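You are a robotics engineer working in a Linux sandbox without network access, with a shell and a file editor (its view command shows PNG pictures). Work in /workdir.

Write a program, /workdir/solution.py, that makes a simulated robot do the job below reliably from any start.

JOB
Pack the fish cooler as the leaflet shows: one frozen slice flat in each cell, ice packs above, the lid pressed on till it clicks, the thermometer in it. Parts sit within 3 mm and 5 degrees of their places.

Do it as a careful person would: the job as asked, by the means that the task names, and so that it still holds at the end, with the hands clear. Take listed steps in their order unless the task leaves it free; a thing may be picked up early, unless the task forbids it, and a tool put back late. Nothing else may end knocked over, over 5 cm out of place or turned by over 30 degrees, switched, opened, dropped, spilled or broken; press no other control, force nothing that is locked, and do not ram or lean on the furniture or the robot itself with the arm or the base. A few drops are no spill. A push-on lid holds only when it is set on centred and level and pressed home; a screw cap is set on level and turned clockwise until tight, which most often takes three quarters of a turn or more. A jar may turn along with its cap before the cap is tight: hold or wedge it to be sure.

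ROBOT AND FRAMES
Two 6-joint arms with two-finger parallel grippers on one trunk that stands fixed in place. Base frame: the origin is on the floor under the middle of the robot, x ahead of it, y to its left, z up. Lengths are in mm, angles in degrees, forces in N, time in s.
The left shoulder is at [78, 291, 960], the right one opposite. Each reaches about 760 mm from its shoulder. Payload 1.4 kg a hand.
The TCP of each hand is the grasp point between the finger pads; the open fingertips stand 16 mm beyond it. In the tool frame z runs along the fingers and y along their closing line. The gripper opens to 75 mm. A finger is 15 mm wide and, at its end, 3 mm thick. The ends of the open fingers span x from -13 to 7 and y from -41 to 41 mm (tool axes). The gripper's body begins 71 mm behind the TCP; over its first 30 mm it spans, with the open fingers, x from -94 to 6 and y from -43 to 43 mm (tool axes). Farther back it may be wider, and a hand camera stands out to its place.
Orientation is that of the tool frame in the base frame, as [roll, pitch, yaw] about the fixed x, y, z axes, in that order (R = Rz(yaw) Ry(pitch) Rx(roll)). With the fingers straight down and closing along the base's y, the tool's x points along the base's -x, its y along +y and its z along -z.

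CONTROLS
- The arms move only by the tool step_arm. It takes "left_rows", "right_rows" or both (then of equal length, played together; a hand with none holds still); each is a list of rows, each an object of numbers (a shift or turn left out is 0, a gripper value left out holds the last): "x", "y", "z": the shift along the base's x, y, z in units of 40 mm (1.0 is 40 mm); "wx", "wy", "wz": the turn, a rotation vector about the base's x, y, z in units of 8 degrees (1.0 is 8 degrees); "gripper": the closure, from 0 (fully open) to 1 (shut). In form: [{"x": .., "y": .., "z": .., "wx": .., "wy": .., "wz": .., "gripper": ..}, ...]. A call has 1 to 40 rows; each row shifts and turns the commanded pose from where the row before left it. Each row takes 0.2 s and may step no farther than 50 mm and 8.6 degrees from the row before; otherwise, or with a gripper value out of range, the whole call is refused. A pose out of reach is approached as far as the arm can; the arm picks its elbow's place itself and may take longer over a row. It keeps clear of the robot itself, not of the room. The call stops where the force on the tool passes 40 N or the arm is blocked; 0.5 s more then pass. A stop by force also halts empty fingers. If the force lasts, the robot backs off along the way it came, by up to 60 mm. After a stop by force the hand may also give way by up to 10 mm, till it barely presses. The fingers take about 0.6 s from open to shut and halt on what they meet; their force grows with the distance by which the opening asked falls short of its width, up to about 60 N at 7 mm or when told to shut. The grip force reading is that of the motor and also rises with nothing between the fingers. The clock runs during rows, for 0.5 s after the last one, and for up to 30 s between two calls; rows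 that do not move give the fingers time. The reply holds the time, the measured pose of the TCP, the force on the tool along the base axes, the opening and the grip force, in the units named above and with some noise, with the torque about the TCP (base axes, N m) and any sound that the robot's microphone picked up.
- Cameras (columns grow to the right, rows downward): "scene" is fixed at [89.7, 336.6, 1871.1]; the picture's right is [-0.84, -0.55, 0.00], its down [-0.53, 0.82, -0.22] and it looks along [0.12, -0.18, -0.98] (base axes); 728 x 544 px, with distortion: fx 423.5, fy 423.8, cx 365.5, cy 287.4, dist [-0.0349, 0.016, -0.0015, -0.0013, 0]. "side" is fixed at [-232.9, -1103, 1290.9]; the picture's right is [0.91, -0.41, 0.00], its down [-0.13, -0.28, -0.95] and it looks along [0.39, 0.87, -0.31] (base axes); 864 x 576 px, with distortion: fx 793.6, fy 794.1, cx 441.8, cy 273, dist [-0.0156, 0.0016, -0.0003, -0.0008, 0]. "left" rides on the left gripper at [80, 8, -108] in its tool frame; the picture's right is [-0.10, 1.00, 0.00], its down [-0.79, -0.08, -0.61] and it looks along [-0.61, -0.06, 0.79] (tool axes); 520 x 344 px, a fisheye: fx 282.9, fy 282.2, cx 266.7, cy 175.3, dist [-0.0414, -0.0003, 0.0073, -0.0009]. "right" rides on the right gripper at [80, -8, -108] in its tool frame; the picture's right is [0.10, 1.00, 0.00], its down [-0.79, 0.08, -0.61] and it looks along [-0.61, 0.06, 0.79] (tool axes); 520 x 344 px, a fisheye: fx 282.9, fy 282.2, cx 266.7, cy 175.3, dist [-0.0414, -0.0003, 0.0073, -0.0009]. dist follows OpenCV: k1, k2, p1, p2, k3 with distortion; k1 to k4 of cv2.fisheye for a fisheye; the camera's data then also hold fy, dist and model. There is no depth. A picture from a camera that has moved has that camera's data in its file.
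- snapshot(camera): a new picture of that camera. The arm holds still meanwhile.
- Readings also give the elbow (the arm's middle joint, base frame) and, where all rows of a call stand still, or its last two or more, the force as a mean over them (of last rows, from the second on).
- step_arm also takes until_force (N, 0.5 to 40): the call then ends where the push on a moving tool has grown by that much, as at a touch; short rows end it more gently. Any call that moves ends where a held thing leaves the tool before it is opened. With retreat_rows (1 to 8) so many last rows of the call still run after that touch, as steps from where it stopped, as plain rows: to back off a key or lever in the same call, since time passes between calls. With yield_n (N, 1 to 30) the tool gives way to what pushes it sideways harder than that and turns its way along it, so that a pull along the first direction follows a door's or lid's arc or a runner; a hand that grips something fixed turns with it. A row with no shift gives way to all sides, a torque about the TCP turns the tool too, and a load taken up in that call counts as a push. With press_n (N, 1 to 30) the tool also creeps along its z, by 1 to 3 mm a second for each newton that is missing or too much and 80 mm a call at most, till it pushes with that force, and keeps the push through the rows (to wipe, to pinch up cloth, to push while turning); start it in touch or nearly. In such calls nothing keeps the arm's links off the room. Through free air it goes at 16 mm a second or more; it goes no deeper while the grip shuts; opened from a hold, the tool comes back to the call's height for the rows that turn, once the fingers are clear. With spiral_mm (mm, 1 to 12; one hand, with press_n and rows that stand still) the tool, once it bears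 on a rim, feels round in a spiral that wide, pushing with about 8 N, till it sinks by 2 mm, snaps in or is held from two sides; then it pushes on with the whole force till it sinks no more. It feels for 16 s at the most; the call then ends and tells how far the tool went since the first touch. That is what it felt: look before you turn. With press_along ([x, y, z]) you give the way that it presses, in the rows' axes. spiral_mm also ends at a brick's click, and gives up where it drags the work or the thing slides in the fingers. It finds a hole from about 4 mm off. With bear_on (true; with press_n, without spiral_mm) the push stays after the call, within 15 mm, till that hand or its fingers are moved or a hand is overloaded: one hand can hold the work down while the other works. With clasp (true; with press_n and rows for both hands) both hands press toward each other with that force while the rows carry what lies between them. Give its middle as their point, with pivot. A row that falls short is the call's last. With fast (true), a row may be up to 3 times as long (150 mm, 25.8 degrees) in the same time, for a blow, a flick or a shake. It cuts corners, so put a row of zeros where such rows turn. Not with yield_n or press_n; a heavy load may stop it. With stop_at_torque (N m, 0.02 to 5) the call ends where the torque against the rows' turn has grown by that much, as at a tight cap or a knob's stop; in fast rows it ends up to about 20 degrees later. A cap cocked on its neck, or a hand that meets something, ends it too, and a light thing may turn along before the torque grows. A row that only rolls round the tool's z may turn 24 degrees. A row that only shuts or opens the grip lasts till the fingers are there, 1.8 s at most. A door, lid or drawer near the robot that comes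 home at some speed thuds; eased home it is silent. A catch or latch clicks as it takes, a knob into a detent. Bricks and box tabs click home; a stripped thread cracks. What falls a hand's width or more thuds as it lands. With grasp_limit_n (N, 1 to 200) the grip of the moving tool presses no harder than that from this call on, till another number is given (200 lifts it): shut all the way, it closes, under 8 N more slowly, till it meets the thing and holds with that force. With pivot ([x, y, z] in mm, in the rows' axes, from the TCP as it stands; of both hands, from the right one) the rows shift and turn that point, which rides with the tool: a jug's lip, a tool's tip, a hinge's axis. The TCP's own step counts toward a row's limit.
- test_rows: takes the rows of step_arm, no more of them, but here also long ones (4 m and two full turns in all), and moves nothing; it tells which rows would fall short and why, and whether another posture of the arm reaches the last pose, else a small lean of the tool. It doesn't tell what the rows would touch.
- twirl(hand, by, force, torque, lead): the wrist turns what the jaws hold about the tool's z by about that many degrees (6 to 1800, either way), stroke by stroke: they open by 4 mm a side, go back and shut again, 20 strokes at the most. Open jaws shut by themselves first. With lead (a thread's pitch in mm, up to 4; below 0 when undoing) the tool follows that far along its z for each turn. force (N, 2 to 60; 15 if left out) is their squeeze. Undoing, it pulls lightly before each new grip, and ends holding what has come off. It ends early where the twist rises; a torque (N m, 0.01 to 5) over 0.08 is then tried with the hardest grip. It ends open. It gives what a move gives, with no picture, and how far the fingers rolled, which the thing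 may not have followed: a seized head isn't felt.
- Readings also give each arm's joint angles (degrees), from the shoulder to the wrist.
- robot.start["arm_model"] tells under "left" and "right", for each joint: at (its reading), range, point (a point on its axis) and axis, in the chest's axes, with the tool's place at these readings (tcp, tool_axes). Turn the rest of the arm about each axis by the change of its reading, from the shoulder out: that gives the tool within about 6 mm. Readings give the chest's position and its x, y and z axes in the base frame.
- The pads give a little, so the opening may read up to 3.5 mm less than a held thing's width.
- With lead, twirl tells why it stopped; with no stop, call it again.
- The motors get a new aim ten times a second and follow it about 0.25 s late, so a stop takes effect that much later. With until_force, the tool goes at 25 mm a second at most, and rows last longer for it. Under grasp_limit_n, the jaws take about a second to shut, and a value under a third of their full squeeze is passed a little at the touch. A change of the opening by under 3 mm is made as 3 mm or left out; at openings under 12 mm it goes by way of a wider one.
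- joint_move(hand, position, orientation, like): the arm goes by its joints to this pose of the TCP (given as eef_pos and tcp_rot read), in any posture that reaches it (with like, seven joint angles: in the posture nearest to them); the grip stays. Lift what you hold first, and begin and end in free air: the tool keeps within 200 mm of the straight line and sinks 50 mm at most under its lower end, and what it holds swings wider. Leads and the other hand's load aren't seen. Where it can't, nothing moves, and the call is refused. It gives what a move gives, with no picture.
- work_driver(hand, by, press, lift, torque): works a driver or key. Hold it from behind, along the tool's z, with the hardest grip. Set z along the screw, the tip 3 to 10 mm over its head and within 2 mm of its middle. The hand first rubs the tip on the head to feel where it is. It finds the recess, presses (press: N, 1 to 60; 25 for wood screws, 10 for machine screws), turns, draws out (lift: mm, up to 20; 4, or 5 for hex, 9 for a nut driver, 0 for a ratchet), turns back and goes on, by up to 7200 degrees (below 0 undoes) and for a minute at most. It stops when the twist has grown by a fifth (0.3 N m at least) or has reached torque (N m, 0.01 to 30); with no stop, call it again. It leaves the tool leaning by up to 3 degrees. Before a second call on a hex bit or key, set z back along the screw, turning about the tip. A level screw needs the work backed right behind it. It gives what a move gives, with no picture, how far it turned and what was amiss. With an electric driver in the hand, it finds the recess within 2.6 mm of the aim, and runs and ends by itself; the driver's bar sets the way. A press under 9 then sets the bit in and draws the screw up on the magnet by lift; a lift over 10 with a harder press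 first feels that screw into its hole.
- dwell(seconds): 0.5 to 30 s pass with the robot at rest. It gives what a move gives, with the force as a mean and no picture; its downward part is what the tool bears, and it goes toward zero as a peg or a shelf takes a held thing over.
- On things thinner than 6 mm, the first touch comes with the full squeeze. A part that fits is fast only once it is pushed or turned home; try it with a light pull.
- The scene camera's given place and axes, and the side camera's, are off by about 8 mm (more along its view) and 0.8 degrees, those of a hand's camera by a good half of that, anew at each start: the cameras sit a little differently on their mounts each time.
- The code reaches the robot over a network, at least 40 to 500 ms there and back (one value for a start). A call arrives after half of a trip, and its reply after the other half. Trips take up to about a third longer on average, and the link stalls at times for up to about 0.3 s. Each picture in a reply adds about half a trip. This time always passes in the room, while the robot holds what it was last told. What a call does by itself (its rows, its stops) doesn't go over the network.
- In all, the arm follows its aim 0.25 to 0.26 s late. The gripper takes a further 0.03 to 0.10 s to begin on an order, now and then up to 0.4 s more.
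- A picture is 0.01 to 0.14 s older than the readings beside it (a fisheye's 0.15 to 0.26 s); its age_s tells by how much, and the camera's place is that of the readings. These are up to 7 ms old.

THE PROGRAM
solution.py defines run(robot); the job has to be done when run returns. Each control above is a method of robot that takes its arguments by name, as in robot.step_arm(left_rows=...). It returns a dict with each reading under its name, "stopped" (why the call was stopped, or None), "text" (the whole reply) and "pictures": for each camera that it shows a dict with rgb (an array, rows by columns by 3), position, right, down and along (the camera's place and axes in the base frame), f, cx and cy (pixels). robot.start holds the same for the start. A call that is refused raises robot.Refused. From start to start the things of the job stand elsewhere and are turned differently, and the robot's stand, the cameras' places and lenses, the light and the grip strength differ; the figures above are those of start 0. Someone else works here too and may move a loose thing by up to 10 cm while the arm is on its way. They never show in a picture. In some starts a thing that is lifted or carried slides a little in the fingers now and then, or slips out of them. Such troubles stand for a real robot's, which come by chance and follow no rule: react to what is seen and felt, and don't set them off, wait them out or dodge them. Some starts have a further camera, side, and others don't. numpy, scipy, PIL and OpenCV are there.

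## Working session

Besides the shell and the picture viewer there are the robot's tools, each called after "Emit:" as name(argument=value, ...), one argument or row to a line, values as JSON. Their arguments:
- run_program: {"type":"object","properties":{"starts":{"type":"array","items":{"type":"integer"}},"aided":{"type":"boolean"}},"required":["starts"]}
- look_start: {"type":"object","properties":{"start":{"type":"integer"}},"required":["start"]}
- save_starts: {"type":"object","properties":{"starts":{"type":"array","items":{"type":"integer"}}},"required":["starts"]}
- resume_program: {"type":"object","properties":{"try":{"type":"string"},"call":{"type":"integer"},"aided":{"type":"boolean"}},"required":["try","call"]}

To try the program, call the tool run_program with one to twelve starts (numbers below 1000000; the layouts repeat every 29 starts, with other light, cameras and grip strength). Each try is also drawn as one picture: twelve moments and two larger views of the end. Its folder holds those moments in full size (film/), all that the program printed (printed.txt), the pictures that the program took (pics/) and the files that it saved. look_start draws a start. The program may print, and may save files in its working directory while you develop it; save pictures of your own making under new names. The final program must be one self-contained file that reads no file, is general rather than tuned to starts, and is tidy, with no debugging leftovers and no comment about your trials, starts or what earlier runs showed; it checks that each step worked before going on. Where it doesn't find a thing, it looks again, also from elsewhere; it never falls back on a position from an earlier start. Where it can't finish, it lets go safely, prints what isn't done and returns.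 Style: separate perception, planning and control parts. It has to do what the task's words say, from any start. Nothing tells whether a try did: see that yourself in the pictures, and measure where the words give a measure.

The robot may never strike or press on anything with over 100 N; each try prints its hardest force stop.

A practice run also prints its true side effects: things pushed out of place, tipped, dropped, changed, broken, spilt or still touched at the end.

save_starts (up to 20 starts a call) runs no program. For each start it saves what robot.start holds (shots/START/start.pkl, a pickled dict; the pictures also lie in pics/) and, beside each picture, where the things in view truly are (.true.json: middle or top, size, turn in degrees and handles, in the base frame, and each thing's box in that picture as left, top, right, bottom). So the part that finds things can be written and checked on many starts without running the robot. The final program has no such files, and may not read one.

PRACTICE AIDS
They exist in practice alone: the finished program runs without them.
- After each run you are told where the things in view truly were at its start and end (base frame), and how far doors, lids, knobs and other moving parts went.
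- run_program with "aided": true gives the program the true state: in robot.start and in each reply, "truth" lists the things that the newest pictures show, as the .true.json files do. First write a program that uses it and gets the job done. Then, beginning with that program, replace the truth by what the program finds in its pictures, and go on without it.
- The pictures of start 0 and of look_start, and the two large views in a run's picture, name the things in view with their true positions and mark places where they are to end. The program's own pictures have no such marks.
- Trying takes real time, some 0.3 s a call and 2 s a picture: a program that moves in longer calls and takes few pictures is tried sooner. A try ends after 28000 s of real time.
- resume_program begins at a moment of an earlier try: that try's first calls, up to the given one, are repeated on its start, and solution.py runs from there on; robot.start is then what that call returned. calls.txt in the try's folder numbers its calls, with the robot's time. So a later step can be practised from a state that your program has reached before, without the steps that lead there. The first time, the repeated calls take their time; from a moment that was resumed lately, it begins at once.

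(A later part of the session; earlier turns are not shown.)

```bash
cd /workdir/dev; sed -n 420,900p src/e_ctrl.py
```

```text
            raise Setback("the cooler is not where it was")
        return view

    def look_for(self, kind):
        """Looks for missing parts of a kind: where one was lost, from overhead, then all over the table."""
        def missing():
            return sum(part.kind is kind for part in self.parts + self.packed()) < kind.count

        def look_round(place):
            for pose in scour(self.glance(place), kind, place, self.parts + [self.base]):
                if not any(same_spot(kind, pose, part.pose) for part in self.look_alikes(kind)):
                    self.parts = [part for part in self.parts
                                  if not (part.kind is kind and same_spot(kind, pose, part.pose))]
                    self.parts += [Part(kind, pose)] if missing() else []

        if self.lost_at is not None and missing():
            look_round(self.lost_at)
        self.lost_at = None
        if missing():
            self.parts += survey(self.overhead_views(), self.parts + self.packed(), [kind])
        for place in self.SWEEP:
            if missing():
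                look_round(place)

    # ---- Picking and placing

    def take_hold(self, arm, part, grasp):
        """Closes the fingers on a part; returns its pose in the tool frame."""
        kind, expected = part.kind, part.pose
        narrow = part.cramped or not finger_room(part, grasp, self.parts)
        arm.grip(grasp.width + 7 if narrow else grasp.opening)
        view = arm.look_at(part, part.pose @ grasp.tool, part.pose[2, 3] + kind.size[2] + 60)
        if not self.sight(view, part):
            self.forget(part)
            raise Setback(f"the {kind.name} is not where it was")
        change = gap(expected, part.pose)
        if norm(change[:2]) > 25 or abs(change[5]) > 25 or strain(arm.model, part.pose @ grasp.tool) == math.inf:
            raise Setback(f"the {kind.name} does not lie as expected")
        clearance = kind.size[2] - (grasp.tool @ shift(z=16))[2, 3] + 10
        arm.move(shift(z=clearance) @ part.pose @ grasp.tool)
        arm.settle(shift(z=clearance) @ part.pose @ grasp.tool, 1.5)
        view = arm.look()
        if view.share_shown(part.marks()) > .3 and not sharpen(view, part):
            raise Setback(f"the {kind.name} is not under the hand")
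        target = part.pose @ grasp.tool
        arm.settle(shift(z=clearance - 4) @ target, 1.0)
        if arm.lower(target) > 3:
            part.cramped = not narrow
            raise Setback(f"the fingers do not come down beside the {kind.name}")
        arm.settle(target, .8, 3)
        arm.grip(0, grasp.force)
        if not max(grasp.width - 4.5, 1) < arm.opening() < grasp.width + 3:
            closed = arm.opening()
            arm.grip(grasp.opening)
            self.forget(part)
            raise Setback(f"the fingers closed to {closed} mm on the {kind.name}")
        slip = gap(target, arm.pose())[:3]
        slip -= target[:3, 1] * (slip @ target[:3, 1])
        return inverse(shift(*slip) @ target) @ part.pose

    def pick(self, arm, part, grasp):
        held = self.take_hold(arm, part, grasp)
        arm.load = Load(part.kind, held, grasp, levelled(arm.pose() @ held, part.pose[2, 3]))
        self.parts.remove(part)
        grasped_at = arm.pose()[2, 3]
        arm.rise(50, 8)
        if arm.pose()[2, 3] < grasped_at + 22:
            raise Setback(f"the {part.kind.name} does not come free")

    def place(self, arm, step, goal, again):
        """Sets the held part on a seat, correcting the aim by sight on the way down."""
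        def target(height):
            return arm.aim(shift(z=height) @ self.base.pose @ goal)

        self.sight_cooler(arm, target(0))
        if strain(arm.model, target(0)) == math.inf:
            raise Setback(f"the {step.kind.name}'s place is out of reach")
        if step.kind in DIVIDERS and (again or arm.load.has_shifted()):
            self.level_out(arm, goal)
        self.clicks_before = self.link.clicks
        arm.travel(target(step.stations[0] + 8))
        for height in step.stations:
            if arm.lower(target(height + 2), 12) > 4:
                raise Setback(f"the {step.kind.name} is held up above its place")
            arm.settle(target(height + 2), 1.0)
            view = arm.look(at_load=height == step.stations[0])
            if step.kind is not LID and not sharpen(view, self.base):
                raise Setback("the cooler is not under the hand")
            arm.settle(target(height))
        if step.kind is ICE:
            self.tuck_in(arm, self.base.pose @ goal)
        if step.kind is THERMOMETER:
            self.find_hole(arm, goal, view.pose[:3, 3])
        if not step.push and arm.lower(target(step.drop + 3), 8) < 3:
            arm.settle(target(step.drop + 2), tries=4)
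        if arm.lower(target(step.drop), 4) < 12 and step.push:
            arm.press(step.push)
        if -arm.error(target(max(step.drop, 0)))[2] > (5.5 if step.push else 3.5):
            raise Setback(f"the {step.kind.name} does not go down into its place")

    def level_out(self, arm, goal):
        """Stands a divider that may have tipped in the fingers on the cooler's rim, to make it level again."""
        wall = (BASE.size[1] if arm.load.kind is LONG else BASE.size[0]) / 2 - 6
        rim = min((self.base.pose @ level(0, 0, RIM, yaw_of(goal)) @ shift(y=y) for y in (-wall, wall)),
                  key=lambda rim: strain(arm.model, arm.aim(rim)))
        arm.travel(arm.aim(shift(z=45) @ rim))
        arm.settle(arm.aim(shift(z=42) @ rim), 1.5)
        arm.lower(arm.aim(shift(z=-4) @ rim), 7)
        arm.press(24)
        arm.ease()
        arm.rise(30)

    def find_hole(self, arm, goal, eye):
        """Lowers the thermometer into the lid. Where its tip meets the lid instead, that tells how far along
        the line of sight the hole truly is; failing that, it is tried round about."""
        def target(height):
            return arm.aim(shift(*around, height) @ self.base.pose @ goal)

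        sight = apply(self.base.pose @ goal, (0, 0, STEM)) - eye
        ahead = unit(sight[:2])
        aside = np.array([-ahead[1], ahead[0]])
        for attempt, around in enumerate(2.5 * np.array([0 * ahead, 0 * ahead, ahead, -ahead, aside, -aside])):
            arm.settle(target(STEM + 6))
            above = arm.lower(target(6), 4) + 6
            if above < 8:
                return
            if attempt == 0:
                self.base.pose = shift(*sight * (above + .5 - STEM) / sight[2]) @ self.base.pose
            arm.nudge(np.r_[0, 0, arm.lag() + 8, 0, 0, 0])
        raise Setback("the thermometer does not find its hole")

    @staticmethod
    def tuck_in(arm, seat):
        """Dips one end of a pack that barely fits into the cooler, and lets it down along that wall."""
        def target(end, past, height):
            return arm.aim(seat @ tucked(arm.load.kind, end, past, height))

        end = min((1, -1), key=lambda end: strain(arm.model, target(end, 0, 3)) + 2 * target(end, 0, 3)[2, 2])
        arm.move(target(end, -5, 32), stride=8)
        arm.settle(target(end, -5, 32), 1.5)
        for past, height in ((-5, 19), (2, 3)):
            arm.settle(target(end, past, 32 if past < 0 else 19), 1.0, 3)
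            if arm.lower(target(end, past, height), 7) > 4:
                raise Setback(f"the {arm.load.kind.name} catches on the rim")

    def put_down(self, arm, goal):
        """Sets the held part down outside the cooler; a divider has to find its slot in the rack."""
        arm.travel(arm.aim(shift(z=35) @ goal))
        try:
            arm.look()
        except Setback:
            self.lost_at = goal
        for aside in (0, -1, 1, -2, 2, -3, 3) if arm.load.kind in DIVIDERS else (0,):
            arm.settle(arm.aim(goal @ shift(0, aside, 20)))
            if arm.lower(arm.aim(goal @ shift(0, aside, -4)), 6) < 8:
                break
        self.parts.append(Part(arm.load.kind, goal))
        arm.let_go(12)

    def slide_cooler(self):
        """Slides the cooler by its wall to where all of it is within easy reach."""
        move = cooler_move(self.models["left"], self.base, self.parts) if self.base.kind is BASE else None
        if move is not None:
            arm = self.use("left")
            held = inverse(self.take_hold(arm, self.base, move.grasp))
            arm.move(shift(*gap(self.base.pose, move.goal)[:2]) @ self.base.pose @ held, stride=5)
            self.base.pose = levelled(arm.pose() @ inverse(held), self.base.pose[2, 3])
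            arm.let_go(16)
            self.sight_cooler(arm)
        return True

    def carry(self, step):
        """Takes one part of this step to a free seat, or on its way there."""
        kind, sitting = step.kind, self.sitting[step.kind.name]
        self.look_for(kind)
        choice = [part for part in self.parts if part.kind is kind]
        choice = [part for part in choice if part.meets(self.base)] or choice
        seats = {index: seat for index, seat in enumerate(step.seats) if index not in sitting}
        move = next_move(self.models, choice, self.parts, self.base.pose, seats, self.ground)
        if move is None:
            self.slide_cooler()
            raise Setback(f"there is no {kind.name} within reach")
        try:
            self.perform(step, move)
        except Setback:
            self.models[move.hand].setbacks[move.grasp] += 1
            raise

    def perform(self, step, move):
        """Carries out a move. Once the last seat of a step is taken, all of its parts are to be checked anew."""
        arm = self.use(move.hand)
        self.pick(arm, move.part, move.grasp)
        if move.seat is None:
            self.put_down(arm, move.goal)
            return
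        for attempt, lengthwise in enumerate((0, 0, 2, -2)):
            try:
                self.place(arm, step, move.goal @ shift(lengthwise * (step.kind in DIVIDERS)), attempt > 0)
                break
            except Setback as setback:
                if attempt == 3 or not arm.holds():
                    raise
                print(f"Setback: {setback}.")
        sitting = self.sitting[step.kind.name]
        sitting[move.seat] = Sitter(np.eye(4), move.hand, move.goal @ move.grasp.tool)
        if len(sitting) == len(step.seats):
            for sitter in sitting.values():
                sitter.checked = False
        arm.let_go(step.spread)

    def tidy(self):
        """Frees and raises the hands after a setback."""
        for arm in self.arms.values():
            if arm.holds():
                self.put_down(arm, arm.load.origin)
            elif arm.load is not None:
                self.lost_at, arm.load = arm.pose(), None
            if arm.pose()[2, 3] < TRAVEL_HEIGHT - 80:
                arm.rise(TRAVEL_HEIGHT - 20 - arm.pose()[2, 3])

    # ---- Checking and correcting

    def examine(self, step, index):
        """Measures how a part sits on its seat, and once more from higher up if that leaves a doubt."""
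        sitter, seat, offsets = self.sitting[step.kind.name][index], step.seats[index], []
        arm = self.use(sitter.hand)
        arm.grip(75)
        for lowest in (TRAVEL_HEIGHT - 20, TRAVEL_HEIGHT + 20):
            view = arm.look_at(Part(step.kind, self.base.pose @ seat), self.base.pose @ sitter.tool, lowest, self.base)
            if not self.sight(view, self.base, .2):
                self.sight_cooler(arm)
                continue
            offset = seat_offset(view, step.kind, self.base, seat, sitter.offset)
            offsets += [] if offset is None else [offset]
            if offsets and misfit(step.kind, offsets[-1]) < SNUG:
                break
        if offsets:
            sitter.offset, sitter.checked = min(offsets, key=lambda offset: misfit(step.kind, offset)), True
        else:
            self.lost_at = self.base.pose @ seat
            del self.sitting[step.kind.name][index]

    def slide(self, step, index):
        """Corrects a flat part that lies a little off its seat, with the fingertips on its top."""
        arm, sitter = self.use("left"), self.sitting[step.kind.name][index]
        goal = self.base.pose @ step.seats[index]
        touches = [tool_at(0, 0, step.kind.size[2], yaw, tilt) for yaw in (0, 180) for tilt in (0, 10, 20, 30)]
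        touch = min(touches, key=lambda touch: strain(arm.model, goal @ touch) + 3 * touch[2, 2])
        if sitter.slides:
            sitter.lead = np.clip(sitter.lead - .6 * sitter.offset[:2, 3] * (step.kind is SLICE, 1), -3, 3)
        sitter.checked, sitter.slides = False, sitter.slides + 1
        arm.grip(26)
        arm.travel(shift(z=45) @ goal @ sitter.offset @ touch)
        sharpen(arm.look(), self.base)
        goal = self.base.pose @ step.seats[index]
        start = goal @ levelled(sitter.offset, 0)
        arm.settle(shift(z=40) @ start @ touch, 1.5)
        arm.lower(shift(z=5) @ start @ touch, 8)
        arm.drag(shift(*.3 * unit(gap(start, goal)[:2])) @ goal @ shift(*sitter.lead) @ inverse(start))
        arm.nudge(np.r_[0, 0, 8, 0, 0, 0], 4)
        arm.rise(45)

    def close(self, step):
        """Presses on the middle of the lid until it clicks; if it will not, it has to be set on anew."""
        arm, sitting = self.use("left"), self.sitting[LID.name]
        lid = Part(LID, self.base.pose @ step.seats[0])
        touches = [tool_at(0, 0, LID_TOP, yaw, tilt) for yaw in (0, 90, 180, 270) for tilt in (0, 10, 20)]
        touch = min(touches, key=lambda touch: strain(arm.model, lid.pose @ touch) + 20 * touch[2, 2])
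        arm.grip(30)
        if not self.sight(arm.look_at(lid, lid.pose @ touch), lid):
            self.lost_at = lid.pose
            sitting.clear()
            return
        arm.move(shift(z=30) @ lid.pose @ touch)
        arm.settle(shift(z=25) @ lid.pose @ touch, 1.5)
        arm.lower(shift(z=-2) @ lid.pose @ touch, 9)
        arm.press(60 if self.link.clicks == self.clicks_before else 40)
        arm.ease()
        arm.rise(45)
        if self.link.clicks == self.clicks_before:
            self.parts.append(lid)
            sitting.clear()
            raise Setback("the lid does not click")
        sitting[0].checked = True
        self.base = Part(CLOSED, levelled(lid.pose, self.base.pose[2, 3]))

    def advance(self, step):
        """Does the next thing that this step needs; tells whether it is complete."""
        sitting = self.sitting[step.kind.name]
        for index in [index for index in sitting if not sitting[index].checked]:
            self.close(step) if step.kind is LID else self.examine(step, index)
        for index, sitter in list(sitting.items()):
            if sitter.wants_sliding(step.kind):
                self.slide(step, index)
                return False
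            if misfit(step.kind, sitter.offset) > 1:
                self.parts.append(Part(step.kind, self.base.pose @ step.seats[index] @ sitting.pop(index).offset))
        if len(sitting) == len(step.seats):
            return True
        self.carry(step)
        return False

    def persist(self, attempt, tries):
        """Repeats an attempt until it reports success, mending setbacks in between unless they never end."""
        in_a_row = 0
        for _ in range(tries):
            try:
                self.tidy()
                if attempt():
                    return True
                in_a_row = 0
            except Setback as setback:
                print(f"Setback: {setback}.")
                in_a_row += 1
                if in_a_row == 10:
                    break
        return False

    def withdraw(self):
        """Lets go of whatever is held and takes the hands clear."""
        def park_both():
            for hand in SIDES:
                self.park(hand)
            return True
        self.persist(park_both, 4)

    def pack(self, steps=STEPS):
        """Does the job as far as it can; returns the steps that are not done."""
        left = list(steps)
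        if self.persist(self.prepare, 3):
            self.persist(self.slide_cooler, 3)
            while left and self.persist(lambda: self.advance(left[0]), 12 * len(left[0].seats) + 4):
                left.pop(0)
        self.withdraw()
        return left


def run(robot):
    left = Packer(robot).pack()
    print("Not done: " + ", ".join(step.kind.name for step in left) + "." if left else "The cooler is packed.")
```

```bash
cd /workdir/dev; sed -n 1,330p src/b_perc.py
```

```text
# ======================================================================================================
# Perception
# ======================================================================================================

# Weights on red, green and blue that are high inside an outline of that colour and low around it.
COLOURS = {"blue": (-1, 0, 1), "liner": (1, 0, -1), "pink": (1, -2, 1), "cyan": (-1, 1, 0),
           "yellow": (.5, .5, -1), "white": (.33, .33, .33), "dark": (-.33, -.33, -.33)}
BLEED = 0.4     # pixels by which blur and glare may swell or shrink a whole outline


@dataclass
class Outline:
    """Points on the edges of a shape. Of an upright side, the top or the foot bounds what is seen.

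    A vital outline has to show for the shape to count as seen. Slack is how far the true edge may be off it.
    """
    colour: str
    top: np.ndarray
    foot: np.ndarray
    tangent: np.ndarray
    rounding: float = 0.0
    vital: bool = True
    slack: float = 0.0

    def normals(self):
        return np.cross(self.tangent, (0, 0, 1))

    def facing(self, eye):
        return ((eye - self.top) * self.normals()).sum(1) > 0

    def seen_from(self, eye):
        """The silhouette's points, and the directions that lead out of it."""
        core = np.where(self.facing(eye)[:, None], self.foot, self.top)
        outward = unit(np.cross(self.tangent, eye - core))
        return core + self.rounding * outward, outward

    def trusted(self, eye):
        return np.ones(len(self.top), bool)


class Ridge(Outline):
    """A top face that is told from its surroundings only where its own sides do not show beside it."""

    def trusted(self, eye):
        return ~self.facing(eye)


class Seam(Outline):
    """The groove between two rounded walls; the nearer of them bounds what is seen."""

    def seen_from(self, eye):
        side = np.sign(((eye - self.top) * self.normals()).sum(1))[:, None]
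        core = self.top + self.rounding * (side * self.normals() - (0, 0, 1))
        outward = unit(np.cross(self.tangent, eye - core))
        return core - side * self.rounding * outward, outward

    def trusted(self, eye):
        sight = eye - self.top
        return sight[:, 2] > -.36 * (sight * self.normals()).sum(1)


def prism(colour, places, normals, foot, top, rounding=0.0, **traits):
    places, normals = np.array(places, float), unit(np.array(normals, float))
    ones = np.ones(len(places))
    return Outline(colour, np.c_[places, ones * (top - rounding)], np.c_[places, ones * (foot + rounding)],
                   np.c_[-normals[:, 1], normals[:, 0], ones * 0], rounding, **traits)


def box(colour, length, width, foot, top, rounding=0.0, corner=2.0, at=0.0, step=4.0, **traits):
    half = np.array([length, width]) / 2 - rounding
    places, normals = [], []
    for axis in (0, 1):
        span = max(half[1 - axis] - corner, 0.5)
        for along in np.linspace(-span, span, max(4, int(2 * span / step), min(18, int(span)))):
            for sign in (-1, 1):
                places.append(np.roll([sign * half[axis], along], axis) + (at, 0))
                normals.append(np.roll([sign, 0], axis))
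    return prism(colour, places, normals, foot, top, rounding, **traits)


def seam(colour, length, width, height, rounding):
    line = box(colour, length, width, height, height, corner=8)
    return Seam(colour, line.top, line.foot, line.tangent, rounding, slack=.2)


def oval(colour, length, width, height, count, **traits):
    angles = np.linspace(0, 2 * np.pi, count, endpoint=False)
    ring = np.c_[np.cos(angles), np.sin(angles)]
    return prism(colour, ring * (length / 2, width / 2), ring * (width, length), height, height, **traits)


def dark_flesh():
    """The two dark wedges that cross a slice."""
    corners = [np.array([(a * (y - 6) * .23, b * y), (a, -.23 * b)])
               for a in (-1, 1) for b in (-1, 1) for y in (13, 15, 17, 19, 21)]
    return prism("dark", *np.swapaxes(corners, 0, 1), 18.2, 18.2, vital=False)


def lid_outlines(height):
    """The two handles, the thermometer's hole and the edge, on a lid whose top face is at that height."""
    handles = [box("blue", 56.7, 15.6, height, height + 19, rounding=3, at=at, step=2.5) for at in (-56.8, 56.8)]
    edge = box("white", 252, 174, height - 16, height, rounding=1, corner=8, step=8, vital=False)
    return handles + [oval("dark", 6, 6, height, 12, vital=False), Ridge(**vars(edge))]


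def finger_outline(opening):
    """The fingers as the hand's camera sees them, in the tool frame."""
    heights = np.array([13, 5, -5, -15, -25, -35, -45.])
    outer = np.c_[5.8 + (16 - heights) / 130, [2.8, 4.2, 5.9, 7.8, 11.9, 16, 20.1], heights]
    heights = np.array([15, 5, -5, -15, -25, -35.])
    inner = np.c_[[-.6, -14.6, -23.4, -31.1, -39.1, -47.1], 1.9 * (16 - heights) / 50, heights]
    tip = np.array([[3.7, .5, 16], [3.7, 1.5, 16]])
    points, tangents = [], []
    for side in (1, -1):
        for chain, sense in ((outer, 1), (inner, -1), (tip, 1)):
            chain = (chain + (0, opening / 2, 0)) * (1, side, 1)
            for a, b in zip(chain, chain[1:]):
                points += [a + share * (b - a) for share in (.125, .375, .625, .875)]
                tangents += [unit(b - a) * -sense * side] * 4
    return Outline("dark", np.array(points), np.array(points), np.array(tangents))


@dataclass(eq=False)
class Kind:
    name: str
    size: tuple
    outlines: list
    count: int = 1
    rests_on: float = TRAY

    def corners(self, grow=0.0):
        x, y, z = self.size[0] / 2 + grow, self.size[1] / 2 + grow, self.size[2]
        return np.array([(a, b, c) for c in (0, z) for a, b in ((-x, -y), (x, -y), (x, y), (-x, y))])


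LID_TOP, STEM = 16.7, 15.5      # height of the lid's top face; length of the thermometer's stem
WALL_PLAY = 1.0                 # how far the cooler's walls let a divider or an ice pack lie off lengthwise
BASE = Kind("base", (252, 174, 62), [seam("liner", 239.8, 161, 60.9, 1.5)], rests_on=TABLE)
LONG = Kind("long divider", (226, 3, 24), [box("yellow", 225.4, 2.9, 0, 23.5)])
CROSS = Kind("cross divider", (148, 3, 42), [box("yellow", 147.7, 3.1, 0, 41.5)], count=2)
SLICE = Kind("slice", (62, 50, 18), [oval("pink", 59.4, 48, 17.5, 48, slack=.7), dark_flesh(),
                                     oval("white", 4.9, 4.9, 18.2, 16, vital=False)], count=6)
ICE = Kind("ice pack", (148, 56, 20), [box("cyan", 146.2, 55.5, .9, 19.9, rounding=3.9)], count=3)
LID = Kind("lid", (252, 174, 36), lid_outlines(LID_TOP))
CLOSED = Kind("closed cooler", (252, 174, 94), lid_outlines(58 + LID_TOP), rests_on=TABLE)
THERMOMETER = Kind("thermometer", (36, 36, 28), [oval("white", 31.7, 31.7, 27.8, 32, slack=1),
                                                 oval("dark", 3.5, 3.5, 27.7, 24, vital=False)], rests_on=747.0)
KINDS = (BASE, LID, LONG, CROSS, ICE, SLICE, THERMOMETER)
DIVIDERS = (LONG, CROSS)


def top_lit(kind):
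    """A divider as it shows where its sides lie in shade."""
    outline = kind.outlines[0]
    on_side = abs(outline.tangent[:, :1]) > .5
    return replace(kind, outlines=[replace(outline, foot=np.where(on_side, outline.top, outline.foot))])


class View:
    """A picture with its lens and the pose that it was taken from."""

    def __init__(self, picture, pose=None):
        self.rgb = picture["rgb"].astype(np.float32)
        self.focal = np.array([picture["f"], picture.get("fy", picture["f"])])
        self.centre = np.array([picture["cx"], picture["cy"]])
        self.dist = np.r_[picture.get("dist", []), np.zeros(5)]
        self.fisheye = picture.get("model") == "fisheye"
        self.pose = stated_pose(picture) if pose is None else pose
        self.clear = np.zeros(self.rgb.shape[:2], np.uint8)
        self.clear[3:-3, 3:-3] = 1
        self._channels = {}

    def project(self, points):
        """Pixels for points in the camera's own frame."""
        k = self.dist
        if self.fisheye:
            radius = np.hypot(points[..., 0], points[..., 1]) + 1e-9
            angle = np.minimum(np.arctan2(radius, points[..., 2]), 1.5)
            a2 = angle * angle
            bent = angle * (1 + a2 * (k[0] + a2 * (k[1] + a2 * (k[2] + a2 * k[3]))))
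            return points[..., :2] * (bent / radius)[..., None] * self.focal + self.centre
        depth = np.maximum(points[..., 2], 1.0)
        x, y = np.clip(points[..., 0] / depth, -2, 2), np.clip(points[..., 1] / depth, -2, 2)
        r2 = x * x + y * y
        gain = 1 + r2 * (k[0] + r2 * (k[1] + r2 * k[4]))
        return np.stack([x * gain + 2 * k[2] * x * y + k[3] * (r2 + 2 * x * x),
                         y * gain + k[2] * (r2 + 2 * y * y) + 2 * k[3] * x * y], -1) * self.focal + self.centre

    def pixels(self, points):
        return self.project(apply(inverse(self.pose), points))

    def cover(self, corners, margin=3):
        """Rules out what lies behind the convex body with these corners, given in the camera's frame."""
        corners = np.asarray(corners, float)
        shares = np.linspace(0, 1, 5)[:, None, None, None]
        cloud = (corners[None, :, None] * shares + corners[None, None] * (1 - shares)).reshape(-1, 3)
        hull = cv2.convexHull(np.round(self.project(cloud)).astype(np.int32))
        cv2.fillConvexPoly(self.clear, hull, 0)
        cv2.polylines(self.clear, [hull], True, 0, 2 * margin + 1)

    def cover_hand(self, mount, opening):
        finger = np.array([(6, 0, 16), (6, 3, 16), (-3, 0, 16), (7, 8, -15), (7.5, 24, -52), (-24, 0, -5),
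                           (-60, 0, -50), (7.5, 0, -60), (0, 24, -70)]) + (0, opening / 2, 0)
        body = [(x, y, z) for x in (-94, 8) for y in (-55, 55) for z in (-62, -100)]
        for corners in (finger, finger * (1, -1, 1), body):
            self.cover(apply(inverse(mount), corners), 2)

    def cover_trunk(self):
        x, z = PLATFORM_EDGE
        if self.pose[2, 3] > z:
            corners = np.array([(x, -425, z), (x, 425, z), (-150, 425, z), (-150, -425, z)])
            rim = np.vstack([np.linspace(a, b, 120) for a, b in zip(corners, np.roll(corners, -1, 0))])
            cv2.fillPoly(self.clear, [np.round(self.pixels(rim)).astype(np.int32)], 0)

    def share_shown(self, points):
        """The share of some points that neither the hand nor the trunk hides."""
        (x, z), eye = PLATFORM_EDGE, self.pose[:3, 3]
        over_edge = (eye[0] >= x) | ((points[:, 0] - eye[0]) * (eye[2] - z) > (x - eye[0]) * (eye[2] - points[:, 2]))
        return float(np.mean(over_edge & self.is_clear(self.pixels(points))))

    def confined(self, points):
        """This view, with only what shows through the opening that these points go round."""
        view = copy.copy(self)
        hull = cv2.convexHull(np.round(self.pixels(points)).astype(np.int32))
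        view.clear = self.clear * cv2.fillConvexPoly(np.zeros_like(self.clear), hull, 1)
        return view

    def sample(self, image, pixels, order=1):
        return map_coordinates(image, [pixels[..., 1], pixels[..., 0]], order=order, cval=0)

    def is_clear(self, pixels):
        return self.sample(self.clear, pixels, 0) > 0

    def channel(self, colour):
        if colour not in self._channels:
            self._channels[colour] = self.rgb @ np.array(COLOURS[colour], np.float32)
        return self._channels[colour]

    def likeness(self, colour):
        """How much each pixel looks like that colour, whatever the light on it."""
        logs = np.log(self.rgb + 8)
        red, blue = logs[..., 0] - logs[..., 1], logs[..., 2] - logs[..., 1]
        if colour == "white":
            return logs.min(2) / 0.8
        if colour == "pink":
            return np.clip((red + .7 * blue - .05) / .1, 0, 1) * np.clip((blue + .2) / .1, 0, 1)
        if colour == "yellow":
            return np.clip((-blue - red - .1) / .3, 0, 1)
        if colour == "cyan":
            return np.clip((-red - .7 * blue - .08) / .15, 0, 1) * np.clip((.4 - blue) / .15, 0, 1)
        if colour == "liner":
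            return -np.clip((blue - red) / .3, 0, 2)
        return np.clip((blue - red - .2) / .4, 0, 1) * np.clip((blue + .6 * red + .06) / .12, 0, 1)


def stated_pose(picture):
    axes = np.array([picture["right"], picture["down"], picture["along"]]).T
    return frame(Rotation.from_matrix(axes).as_matrix(), picture["position"])


def detect(view, kind, area, cell, floor, most=8):
    """Likely level poses of a kind of part on that floor, best first, by matching its outline in plan."""
    outlines = [outline for outline in kind.outlines if outline.vital]
    places = np.vstack([outline.top[:, :2] + outline.rounding * outline.normals()[:, :2] for outline in outlines])
    normals = np.vstack([outline.normals() for outline in outlines])
    chosen = np.random.default_rng(0).permutation(len(places))[:64]
    places, bearings = places[chosen], np.degrees(np.arctan2(normals[chosen, 1], normals[chosen, 0]))
    pad = int(np.linalg.norm(places, axis=1).max() / cell) + 2
    x, y = np.meshgrid(np.arange(area[0] - pad * cell, area[1] + pad * cell, cell),
                       np.arange(area[2] - pad * cell, area[3] + pad * cell, cell), indexing="ij")
    likeness = view.likeness(outlines[0].colour)
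    planes = []
    for height in (outlines[0].top[0, 2], outlines[0].foot[0, 2]):
        pixels = view.pixels(np.stack([x, y, np.full_like(x, floor + height)], -1))
        plan = cv2.GaussianBlur(view.sample(likeness, pixels).astype(np.float32), (0, 0), 0.9)
        slope = np.stack(np.gradient(plan), -1)
        clear = cv2.erode(view.is_clear(pixels).astype(np.uint8), np.ones((3, 3))) > 0
        planes.append((unit(slope), np.clip(np.linalg.norm(slope, axis=-1) / .07 - .25, 0, 1), clear))
    responses = []
    for bearing in np.radians(np.arange(0, 360, 10)):
        normal = np.array([math.cos(bearing), math.sin(bearing)], np.float32)
        edges = []
        for direction, strength, clear in planes:
            agreement = np.clip(direction @ -normal, 0, 1) ** 2
            edge = strength * agreement * agreement * agreement
            edges.append(np.where(clear, np.maximum(edge, .7 * cv2.dilate(edge, np.ones((3, 3)))), np.float32(.35)))
        facing = (view.pose[0, 3] - x) * normal[0] + (view.pose[1, 3] - y) * normal[1] > 0
        responses.append(np.where(facing, edges[1], edges[0]))
    rows, columns = x.shape[0] - 2 * pad, x.shape[1] - 2 * pad
    best, best_yaw = np.zeros((rows, columns), np.float32), np.zeros((rows, columns))
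    for yaw in np.arange(0, 180, 2 if kind.size[0] > 100 else 10):
        offsets = np.round(places @ turn("z", yaw)[:2, :2].T / cell).astype(int) + pad
        score = np.zeros((rows, columns), np.float32)
        for (i, j), bearing in zip(offsets, np.round((bearings + yaw) / 10).astype(int) % 36):
            score += responses[bearing][i:i + rows, j:j + columns]
        best_yaw[score > best] = yaw
        best = np.maximum(best, score)
    best /= len(places)
    found = []
    while len(found) < most and best.max() > 0.5:
        i, j = np.unravel_index(best.argmax(), best.shape)
        found.append((float(best[i, j]), level(x[i + pad, j + pad], y[i + pad, j + pad], floor, best_yaw[i, j])))
        footprint = (apply(found[-1][1], kind.corners(15)[:4])[:, :2] - (area[0], area[2])) / cell
        cv2.fillConvexPoly(best, np.round(footprint[:, ::-1]).astype(np.int32), 0)
    return found


def trace(view, outline, pose, radius):
    """Looks across an outline, posed in the camera's frame, for the picture's edges.

    Returns the outline's points, the edge pixels, their normals, which points are in view and which found one.
    """
    points, outward = outline.seen_from(inverse(pose)[:3, 3])
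    pixels = view.project(apply(pose, points))
    along = unit(view.project(apply(pose, points + outline.tangent * .2)) - pixels)
    across = np.c_[-along[:, 1], along[:, 0]]
    across *= np.sign(((view.project(apply(pose, points + outward * .2)) - pixels) * across).sum(1))[:, None]
    steps = np.arange(-math.ceil(radius) - 1.5, math.ceil(radius) + 1.6, 0.5)
    line = pixels[:, None] + steps[None, :, None] * across[:, None]
    profile = sum(view.sample(view.channel(outline.colour), line + side * along[:, None]) for side in (-1, 0, 1)) / 3
    light = view.sample(view.channel("white"), line)
    clear = view.is_clear(line)
    fall = (profile[:, :-4] - profile[:, 4:]) * (clear[:, :-4] & clear[:, 4:])
    contrast = fall / (np.maximum(light[:, :-4], light[:, 4:]) + 30)
    steps = steps[2:-2]
    peak = (fall[:, 1:-1] >= fall[:, :-2]) & (fall[:, 1:-1] > fall[:, 2:]) & (contrast[:, 1:-1] > 0.05)
    merit = peak * fall[:, 1:-1] * np.exp(-.5 * (steps[1:-1] / radius) ** 2)
    rows, at = np.arange(len(points)), merit.argmax(1) + 1
    before, here, after = fall[rows, at - 1], fall[rows, at], fall[rows, at + 1]
    offset = steps[at] + .25 * (before - after) / np.minimum(before - 2 * here + after, -1e-6)
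```

```bash
cd /workdir/dev; sed -n 330,601p src/b_perc.py
```

```text
    offset = steps[at] + .25 * (before - after) / np.minimum(before - 2 * here + after, -1e-6)
    middle = len(steps) // 2 + 2
    in_view = clear[:, middle - 3] & clear[:, middle + 3] & outline.trusted(inverse(pose)[:3, 3])
    return points, pixels + offset[:, None] * across, across, in_view, in_view & (merit.max(1) > 0)


@dataclass
class Fit:
    values: np.ndarray
    covariance: np.ndarray
    surprise: float
    matched: np.ndarray
    in_view: np.ndarray
    total: np.ndarray
    score: np.ndarray

    def holds(self, index=0, least_seen=0.3, least_matched=0.65):
        """Whether enough of that shape is in view, and most of what is in view lies on edges."""
        return (self.in_view[index] >= least_seen * self.total[index]
                and self.matched[index] >= least_matched * self.in_view[index])


def fit(view, shapes, poses_for, mean, covariance, radius, start=None):
    """Fits values with a Gaussian prior so that the shapes, posed by poses_for(values), lie on the edges."""
    nudge, count = 1e-3, len(mean)
    values = np.array(mean if start is None else start, float)
    prior = np.linalg.inv(covariance)
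    origins = [inverse(pose) for pose in poses_for(values)]
    rates = np.zeros((len(shapes), 6, count))
    for j in range(count):
        for i, pose in enumerate(poses_for(values + nudge * np.eye(count)[j])):
            change = origins[i] @ pose
            rates[i, :, j] = np.r_[change[:3, 3], change[2, 1], change[0, 2], change[1, 0]] / nudge
    stages = 2 + int(2 * math.log2(radius / 1.5))
    for reach in list(np.geomspace(radius, 2, stages)) + [2]:
        traces = [[trace(view, outline, pose, reach) for outline in shape]
                  for shape, pose in zip(shapes, poses_for(values))]
        for scale in (reach / 1.5, reach / 2.5, reach / 4):
            information, pull = prior.copy(), prior @ (mean - values)
            tally = np.zeros((len(shapes), 4))
            for i, pose in enumerate(poses_for(values)):
                for outline, (points, edges, across, in_view, found) in zip(shapes[i], traces[i]):
                    seen = apply(pose, points)
                    pixels = view.project(seen)
                    miss = ((edges - pixels) * across).sum(1)
                    slope = ((view.project(seen[None] + .01 * pose[:3, :3].T[:, None]) - pixels) * across).sum(2).T / .01
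                    jacobian = np.c_[slope, np.cross(points, slope)] @ rates[i]
                    per_mm = np.linalg.norm(slope, axis=1)
                    width = np.hypot(scale, outline.slack * per_mm)
                    weight = found / (1 + (miss / width) ** 2) ** 2 / (1.4 * width) ** 2
                    share = weight / (weight.sum() + BLEED ** -2)
                    information += jacobian.T @ (weight[:, None] * (jacobian - share @ jacobian))
                    pull += (jacobian - share @ jacobian).T @ (weight * miss)
                    matched = (found & (abs(miss - share @ miss) < .6 + (.4 + outline.slack) * per_mm)).sum()
                    tally[i] += np.r_[np.array([matched, in_view.sum(), len(points)]) * outline.vital, matched]
            values = values + np.linalg.solve(information, pull)
    surprise = math.sqrt((values - mean) @ prior @ (values - mean))
    return Fit(values, np.linalg.inv(information), surprise, *tally.T)


def fit_part(view, kind, guess, spread, radius, axes=np.eye(4)):
    """The pose of one part near a guess, and the fit. The spread is along and about axes set in the part."""
    near = inverse(view.pose) @ guess @ axes
    result = fit(view, [kind.outlines], lambda values: [near @ twist(values) @ inverse(axes)], np.zeros(6),
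                 np.diag(np.square(spread)), radius)
    pose = guess @ axes @ twist(result.values) @ inverse(axes)
    return along_needle(view, pose) if kind is THERMOMETER and view.fisheye else pose, result


def ends_offset(view, kind, pose):
    """How far lengthwise a divider has to go for its ends to lie where the yellow ends; None if no end shows."""
    length, _, height = kind.size
    slides, eye = np.arange(-24, 24.1, .25), (inverse(pose) @ view.pose)[0, 3]
    yellow, response = np.clip(view.channel("yellow") / (view.channel("white") + 30), 0, .5), 0
    for sign in (-1, 1):
        z = 0 if sign * eye > length / 2 else height - .5
        probes = np.array([[(sign * (length / 2 + beyond), aside, z) for aside in (-1, 0, 1)]
                           for beyond in (-3, -1.8, -.8, .4, 1.4, 2.6)])
        pixels = view.pixels(apply(pose, probes + np.outer(slides, (1, 0, 0))[:, None, None]))
        colour = view.sample(yellow, pixels).max(2)
        detail = np.minimum(np.linalg.norm(pixels[:, 0, 1] - pixels[:, -1, 1], axis=1) / 8, 1)
        fall = colour[:, :3].mean(1) - colour[:, 3:].mean(1)
        response = response + fall * detail * view.is_clear(pixels).all((1, 2)) * np.exp(-(slides / 30) ** 2)
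    return slides[response.argmax()] if response.max() > .12 else None


def fit_divider(view, kind, guess, spread, radius, axes=np.eye(4)):
    """Like fit_part, for a divider with lit or shaded sides, which only its ends pin down lengthwise."""
    def better_fit(guess, spread, radius):
        fits = [fit_part(view, shape, guess, spread, radius, axes) for shape in (kind, top_lit(kind))]
        return fits[int(fits[1][1].matched[0] > 1.1 * fits[0][1].matched[0])]

    pose, result = better_fit(guess, (.1, *spread[1:]), radius)
    slide = ends_offset(view, kind, pose)
    if slide and result.surprise < 7:
        return better_fit(pose @ shift(slide), (.5, *spread[1:]), 3)
    return pose, result


def fitter(kind):
    return fit_divider if kind in DIVIDERS else fit_part


def refit(view, kind, guess, spread, radius, **demands):
    """The pose of a part near a guess, or None where the picture does not bear it out."""
    pose, result = fitter(kind)(view, kind, guess, spread, radius)
    return pose if result.holds(**demands) and result.surprise < 7 else None


def along_needle(view, pose):
    """The thermometer's pose, turned so that its x runs along the needle."""
    angles = np.radians(np.arange(360))
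    rays = np.c_[np.cos(angles), np.sin(angles), angles * 0][:, None] * np.linspace(4, 9.5, 12)[:, None] + (0, 0, 27.8)
    light = view.sample(view.channel("white"), view.pixels(apply(pose, rays))).mean(1)
    return pose @ turn("z", np.argmin(sum(np.roll(light, step) for step in range(-4, 5))))


def search(view, kind, near, span, floor, least_seen=0.3):
    """The poses, nearest first, at which a hand's camera shows such a part on that floor around a place."""
    x, y = near[:2, 3]
    poses = []
    for _, pose in detect(view, kind, (x - span, x + span, y - span, y + span), 2, floor, kind.count + 2):
        spread = (4, 4, 2, .4, .4, 25 if kind is SLICE else .1 if kind is THERMOMETER else 3)
        poses.append(refit(view, kind, aligned(pose, near), spread, 7, least_seen=least_seen))
    return sorted((pose for pose in poses if pose is not None), key=lambda pose: apart(pose, near))


def aligned(pose, like):
    """Of the two poses that a half turn makes alike, the one nearer to another."""
    return pose if pose[:3, 0] @ like[:3, 0] >= 0 else pose @ turn("z", 180)


def overlap(kind, pose, other_kind, other_pose, grow=0.0):
    """Whether the footprints of two parts meet."""
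    shapes = [apply(p, k.corners(g)[:4])[:, :2].astype(np.float32)
              for k, p, g in ((kind, pose, grow), (other_kind, other_pose, 0))]
    return cv2.intersectConvexConvex(*shapes)[0] > 0


@dataclass(eq=False)
class Part:
    kind: Kind
    pose: np.ndarray
    cramped: bool = False       # whether something unforeseen lies close beside it

    def marks(self):
        """Points on what the part is known by; for a divider, that includes where its ends may turn out to be."""
        points = [outline.top for outline in self.kind.outlines if outline.vital]
        if self.kind in DIVIDERS:
            points += [np.outer(self.kind.size[0] / 2 + np.arange(30), (end, 0, 0)) for end in (-1, 1)]
        return apply(self.pose, np.vstack(points))

    def meets(self, other):
        return overlap(self.kind, self.pose, other.kind, other.pose, 8 if self.kind in DIVIDERS else -8)


def survey(views, known=(), kinds=KINDS):
    """The parts that some wide pictures show lying about, apart from those already known."""
    parts = list(known)
    for kind in kinds:
        candidates = []
        for view in views:
            for score, pose in detect(view, kind, WORK_AREA, 3, kind.rests_on, kind.count + 3):
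                pose, result = fit_part(view, kind, pose, (3, 3, 3, .2, .2, 20 if kind is SLICE else 2), 3)
                if score > (.85 if kind in (LID, CLOSED, THERMOMETER) else .6) and result.holds(least_matched=.4):
                    merit = score + .5 * result.matched[0] / result.total[0]
                    candidates.append((merit, Part(kind, levelled(pose, kind.rests_on))))
        for _, part in sorted(candidates, key=lambda candidate: -candidate[0]):
            if sum(other.kind is kind for other in parts) < kind.count and not any(map(part.meets, parts)):
                parts.append(part)
    return parts[len(known):]


def same_spot(kind, pose, other):
    """Whether two sightings must be of the same part, as two of them could not lie so."""
    return abs(pose[2, 3] - other[2, 3]) < .6 * kind.size[2] and Part(kind, pose).meets(Part(kind, other))


def locate(view, part, others, least_seen):
    """A part's pose where it was or, if it has been moved, nearby; None where it does not show."""
    kind = part.kind
    turned = 15 if kind is SLICE else .1 if kind is THERMOMETER else 2
    pose = refit(view, kind, part.pose, (4, 4, 1.5, .35, .35, turned), 8, least_seen=least_seen)
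    if pose is None:
        pose = next((pose for pose in search(view, kind, part.pose, 130, part.pose[2, 3], least_seen)
                     if not any(same_spot(kind, pose, other.pose) for other in others)), None)
    return None if pose is None or kind in DIVIDERS and ends_offset(view, kind, pose) is None else pose


def sharpen(view, part):
    """Refines a pose that was just seen, from nearer by, where less of the part may show."""
    turned = 4 if part.kind is SLICE else .1 if part.kind is THERMOMETER else .8
    radius = 22 if part.kind is BASE else 7
    pose = refit(view, part.kind, part.pose, (2.5, 2.5, 1.5, .3, .3, turned), radius, least_seen=.15,
                 least_matched=.4 if part.kind is THERMOMETER else .65)     # its bezel may shine like the dial
    if pose is not None:
        part.pose = pose
    return pose is not None


def scour(view, kind, near, others):
    """The poses of such parts around a place, on the table or on other things.

    Each one is ruled out of the view in turn, the best fit first, so that it cannot be seen twice.
    """
    def support(pose):
        return fitter(kind)(view, kind, pose, (.1,) * 6, 2)[1]

    floors = (kind.rests_on,) + ((752,) if kind in DIVIDERS else (760, 776, 792, 806))
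    poses = [pose for floor in floors for pose in search(view, kind, near, 150, floor, .5)
             if floor == kind.rests_on or any(overlap(kind, pose, other.kind, other.pose) for other in others)]
    for pose in sorted(poses, key=lambda pose: -support(pose).matched[0]):
        if support(pose).holds(least_seen=.4, least_matched=.55):
            view.cover(apply(inverse(view.pose) @ pose, kind.corners()))
            yield pose


def held_pose(view, kind, tool, guess):
    """The pose of a part in the fingers, also if it has slid down or tipped there; None where it does not show."""
    def fit_from(slide, spread, radius):
        return fit_part(view, kind, guess @ grip @ slide @ inverse(grip), spread, radius, grip)

    def in_picture(pose):
        return view.pixels(apply(pose, kind.corners()))

    loose = 2 if kind is SLICE else .1 if kind is THERMOMETER else .6
    grip = levelled(inverse(guess) @ tool @ shift(z=12))
    if kind in DIVIDERS:
        # Only one end shows, so that tipping cannot be told from a shift.
        pose, result = fit_divider(view, kind, guess, (.3, .4, .3, .5, .1, loose), 6, grip)
    else:
        pose, result = fit_from(shift(), (1.2, .4, 2.2, .5, 2, loose), 6)
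    if kind not in DIVIDERS and not result.holds(least_matched=.85, least_seen=0):
        slides = [shift(z=z) @ turn("y", pitch) for z in (-1, -6) for pitch in (-16, -9, -3, 3, 9, 16)]
        attempts = [fit_from(slide, (2.5, 1, 3, 1, 5, 3 * loose), 10) for slide in slides + [shift(-8), shift(8)]]
        slid, better = max(attempts, key=lambda attempt: attempt[1].score[0] - attempt[1].surprise
                           - .5 * abs((inverse(guess) @ attempt[0])[0, 3]))
        if better.score[0] > 1.15 * result.score[0] + 3 and abs(in_picture(slid) - in_picture(pose)).max() > 4:
            pose, result = slid, better
    shows = result.score[0] > 40 or result.holds(least_seen=.15, least_matched=.45)
    return pose if shows and result.surprise < 7 else None


def seat_offset(view, kind, base, seat, guess):
    """A part's pose in the frame of its seat in the cooler; None where it does not show there."""
    if base.kind is BASE:
        view = view.confined(apply(base.pose, [(x, y, 62) for x in (-114, 114) for y in (-75, 75)]))
    turned = 6 if kind is SLICE else .1 if kind is THERMOMETER else 1.5
    seat = base.pose @ seat
    seated = replace(kind, outlines=[Ridge(**vars(kind.outlines[0]))]) if kind is ICE else kind
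    pose = refit(view, seated, seat @ levelled(guess, 0), (2.5, 2.5, .4, .3, .3, turned), 9, least_seen=.3)
    if pose is None:
        found = [pose for rise in (0, 12) for pose in search(view, kind, seat, 24, seat[2, 3] + rise)]
        pose = refit(view, kind, found[0] if found else seat @ guess, (3, 3, 6, 5, 5, turned), 12, least_seen=.3)
    if pose is None:
        return None
    offset = inverse(seat) @ pose
    if kind in (LONG, CROSS, ICE) and lies_flat(offset):
        offset[0, 3] = np.clip(offset[0, 3], -WALL_PLAY, WALL_PLAY)
    return offset


def lies_flat(offset):
    return offset[2, 3] < 3.5 and lean_of(offset) < 4


def misfit(kind, offset):
    """How far a part is off its seat, as a share of the 3 mm and 5 degrees that are allowed."""
    turned = 0 if kind is THERMOMETER else abs(yaw_of(offset))
    return max(norm(offset[:2, 3]) / 3, turned / 5) if lies_flat(offset) else math.inf
```

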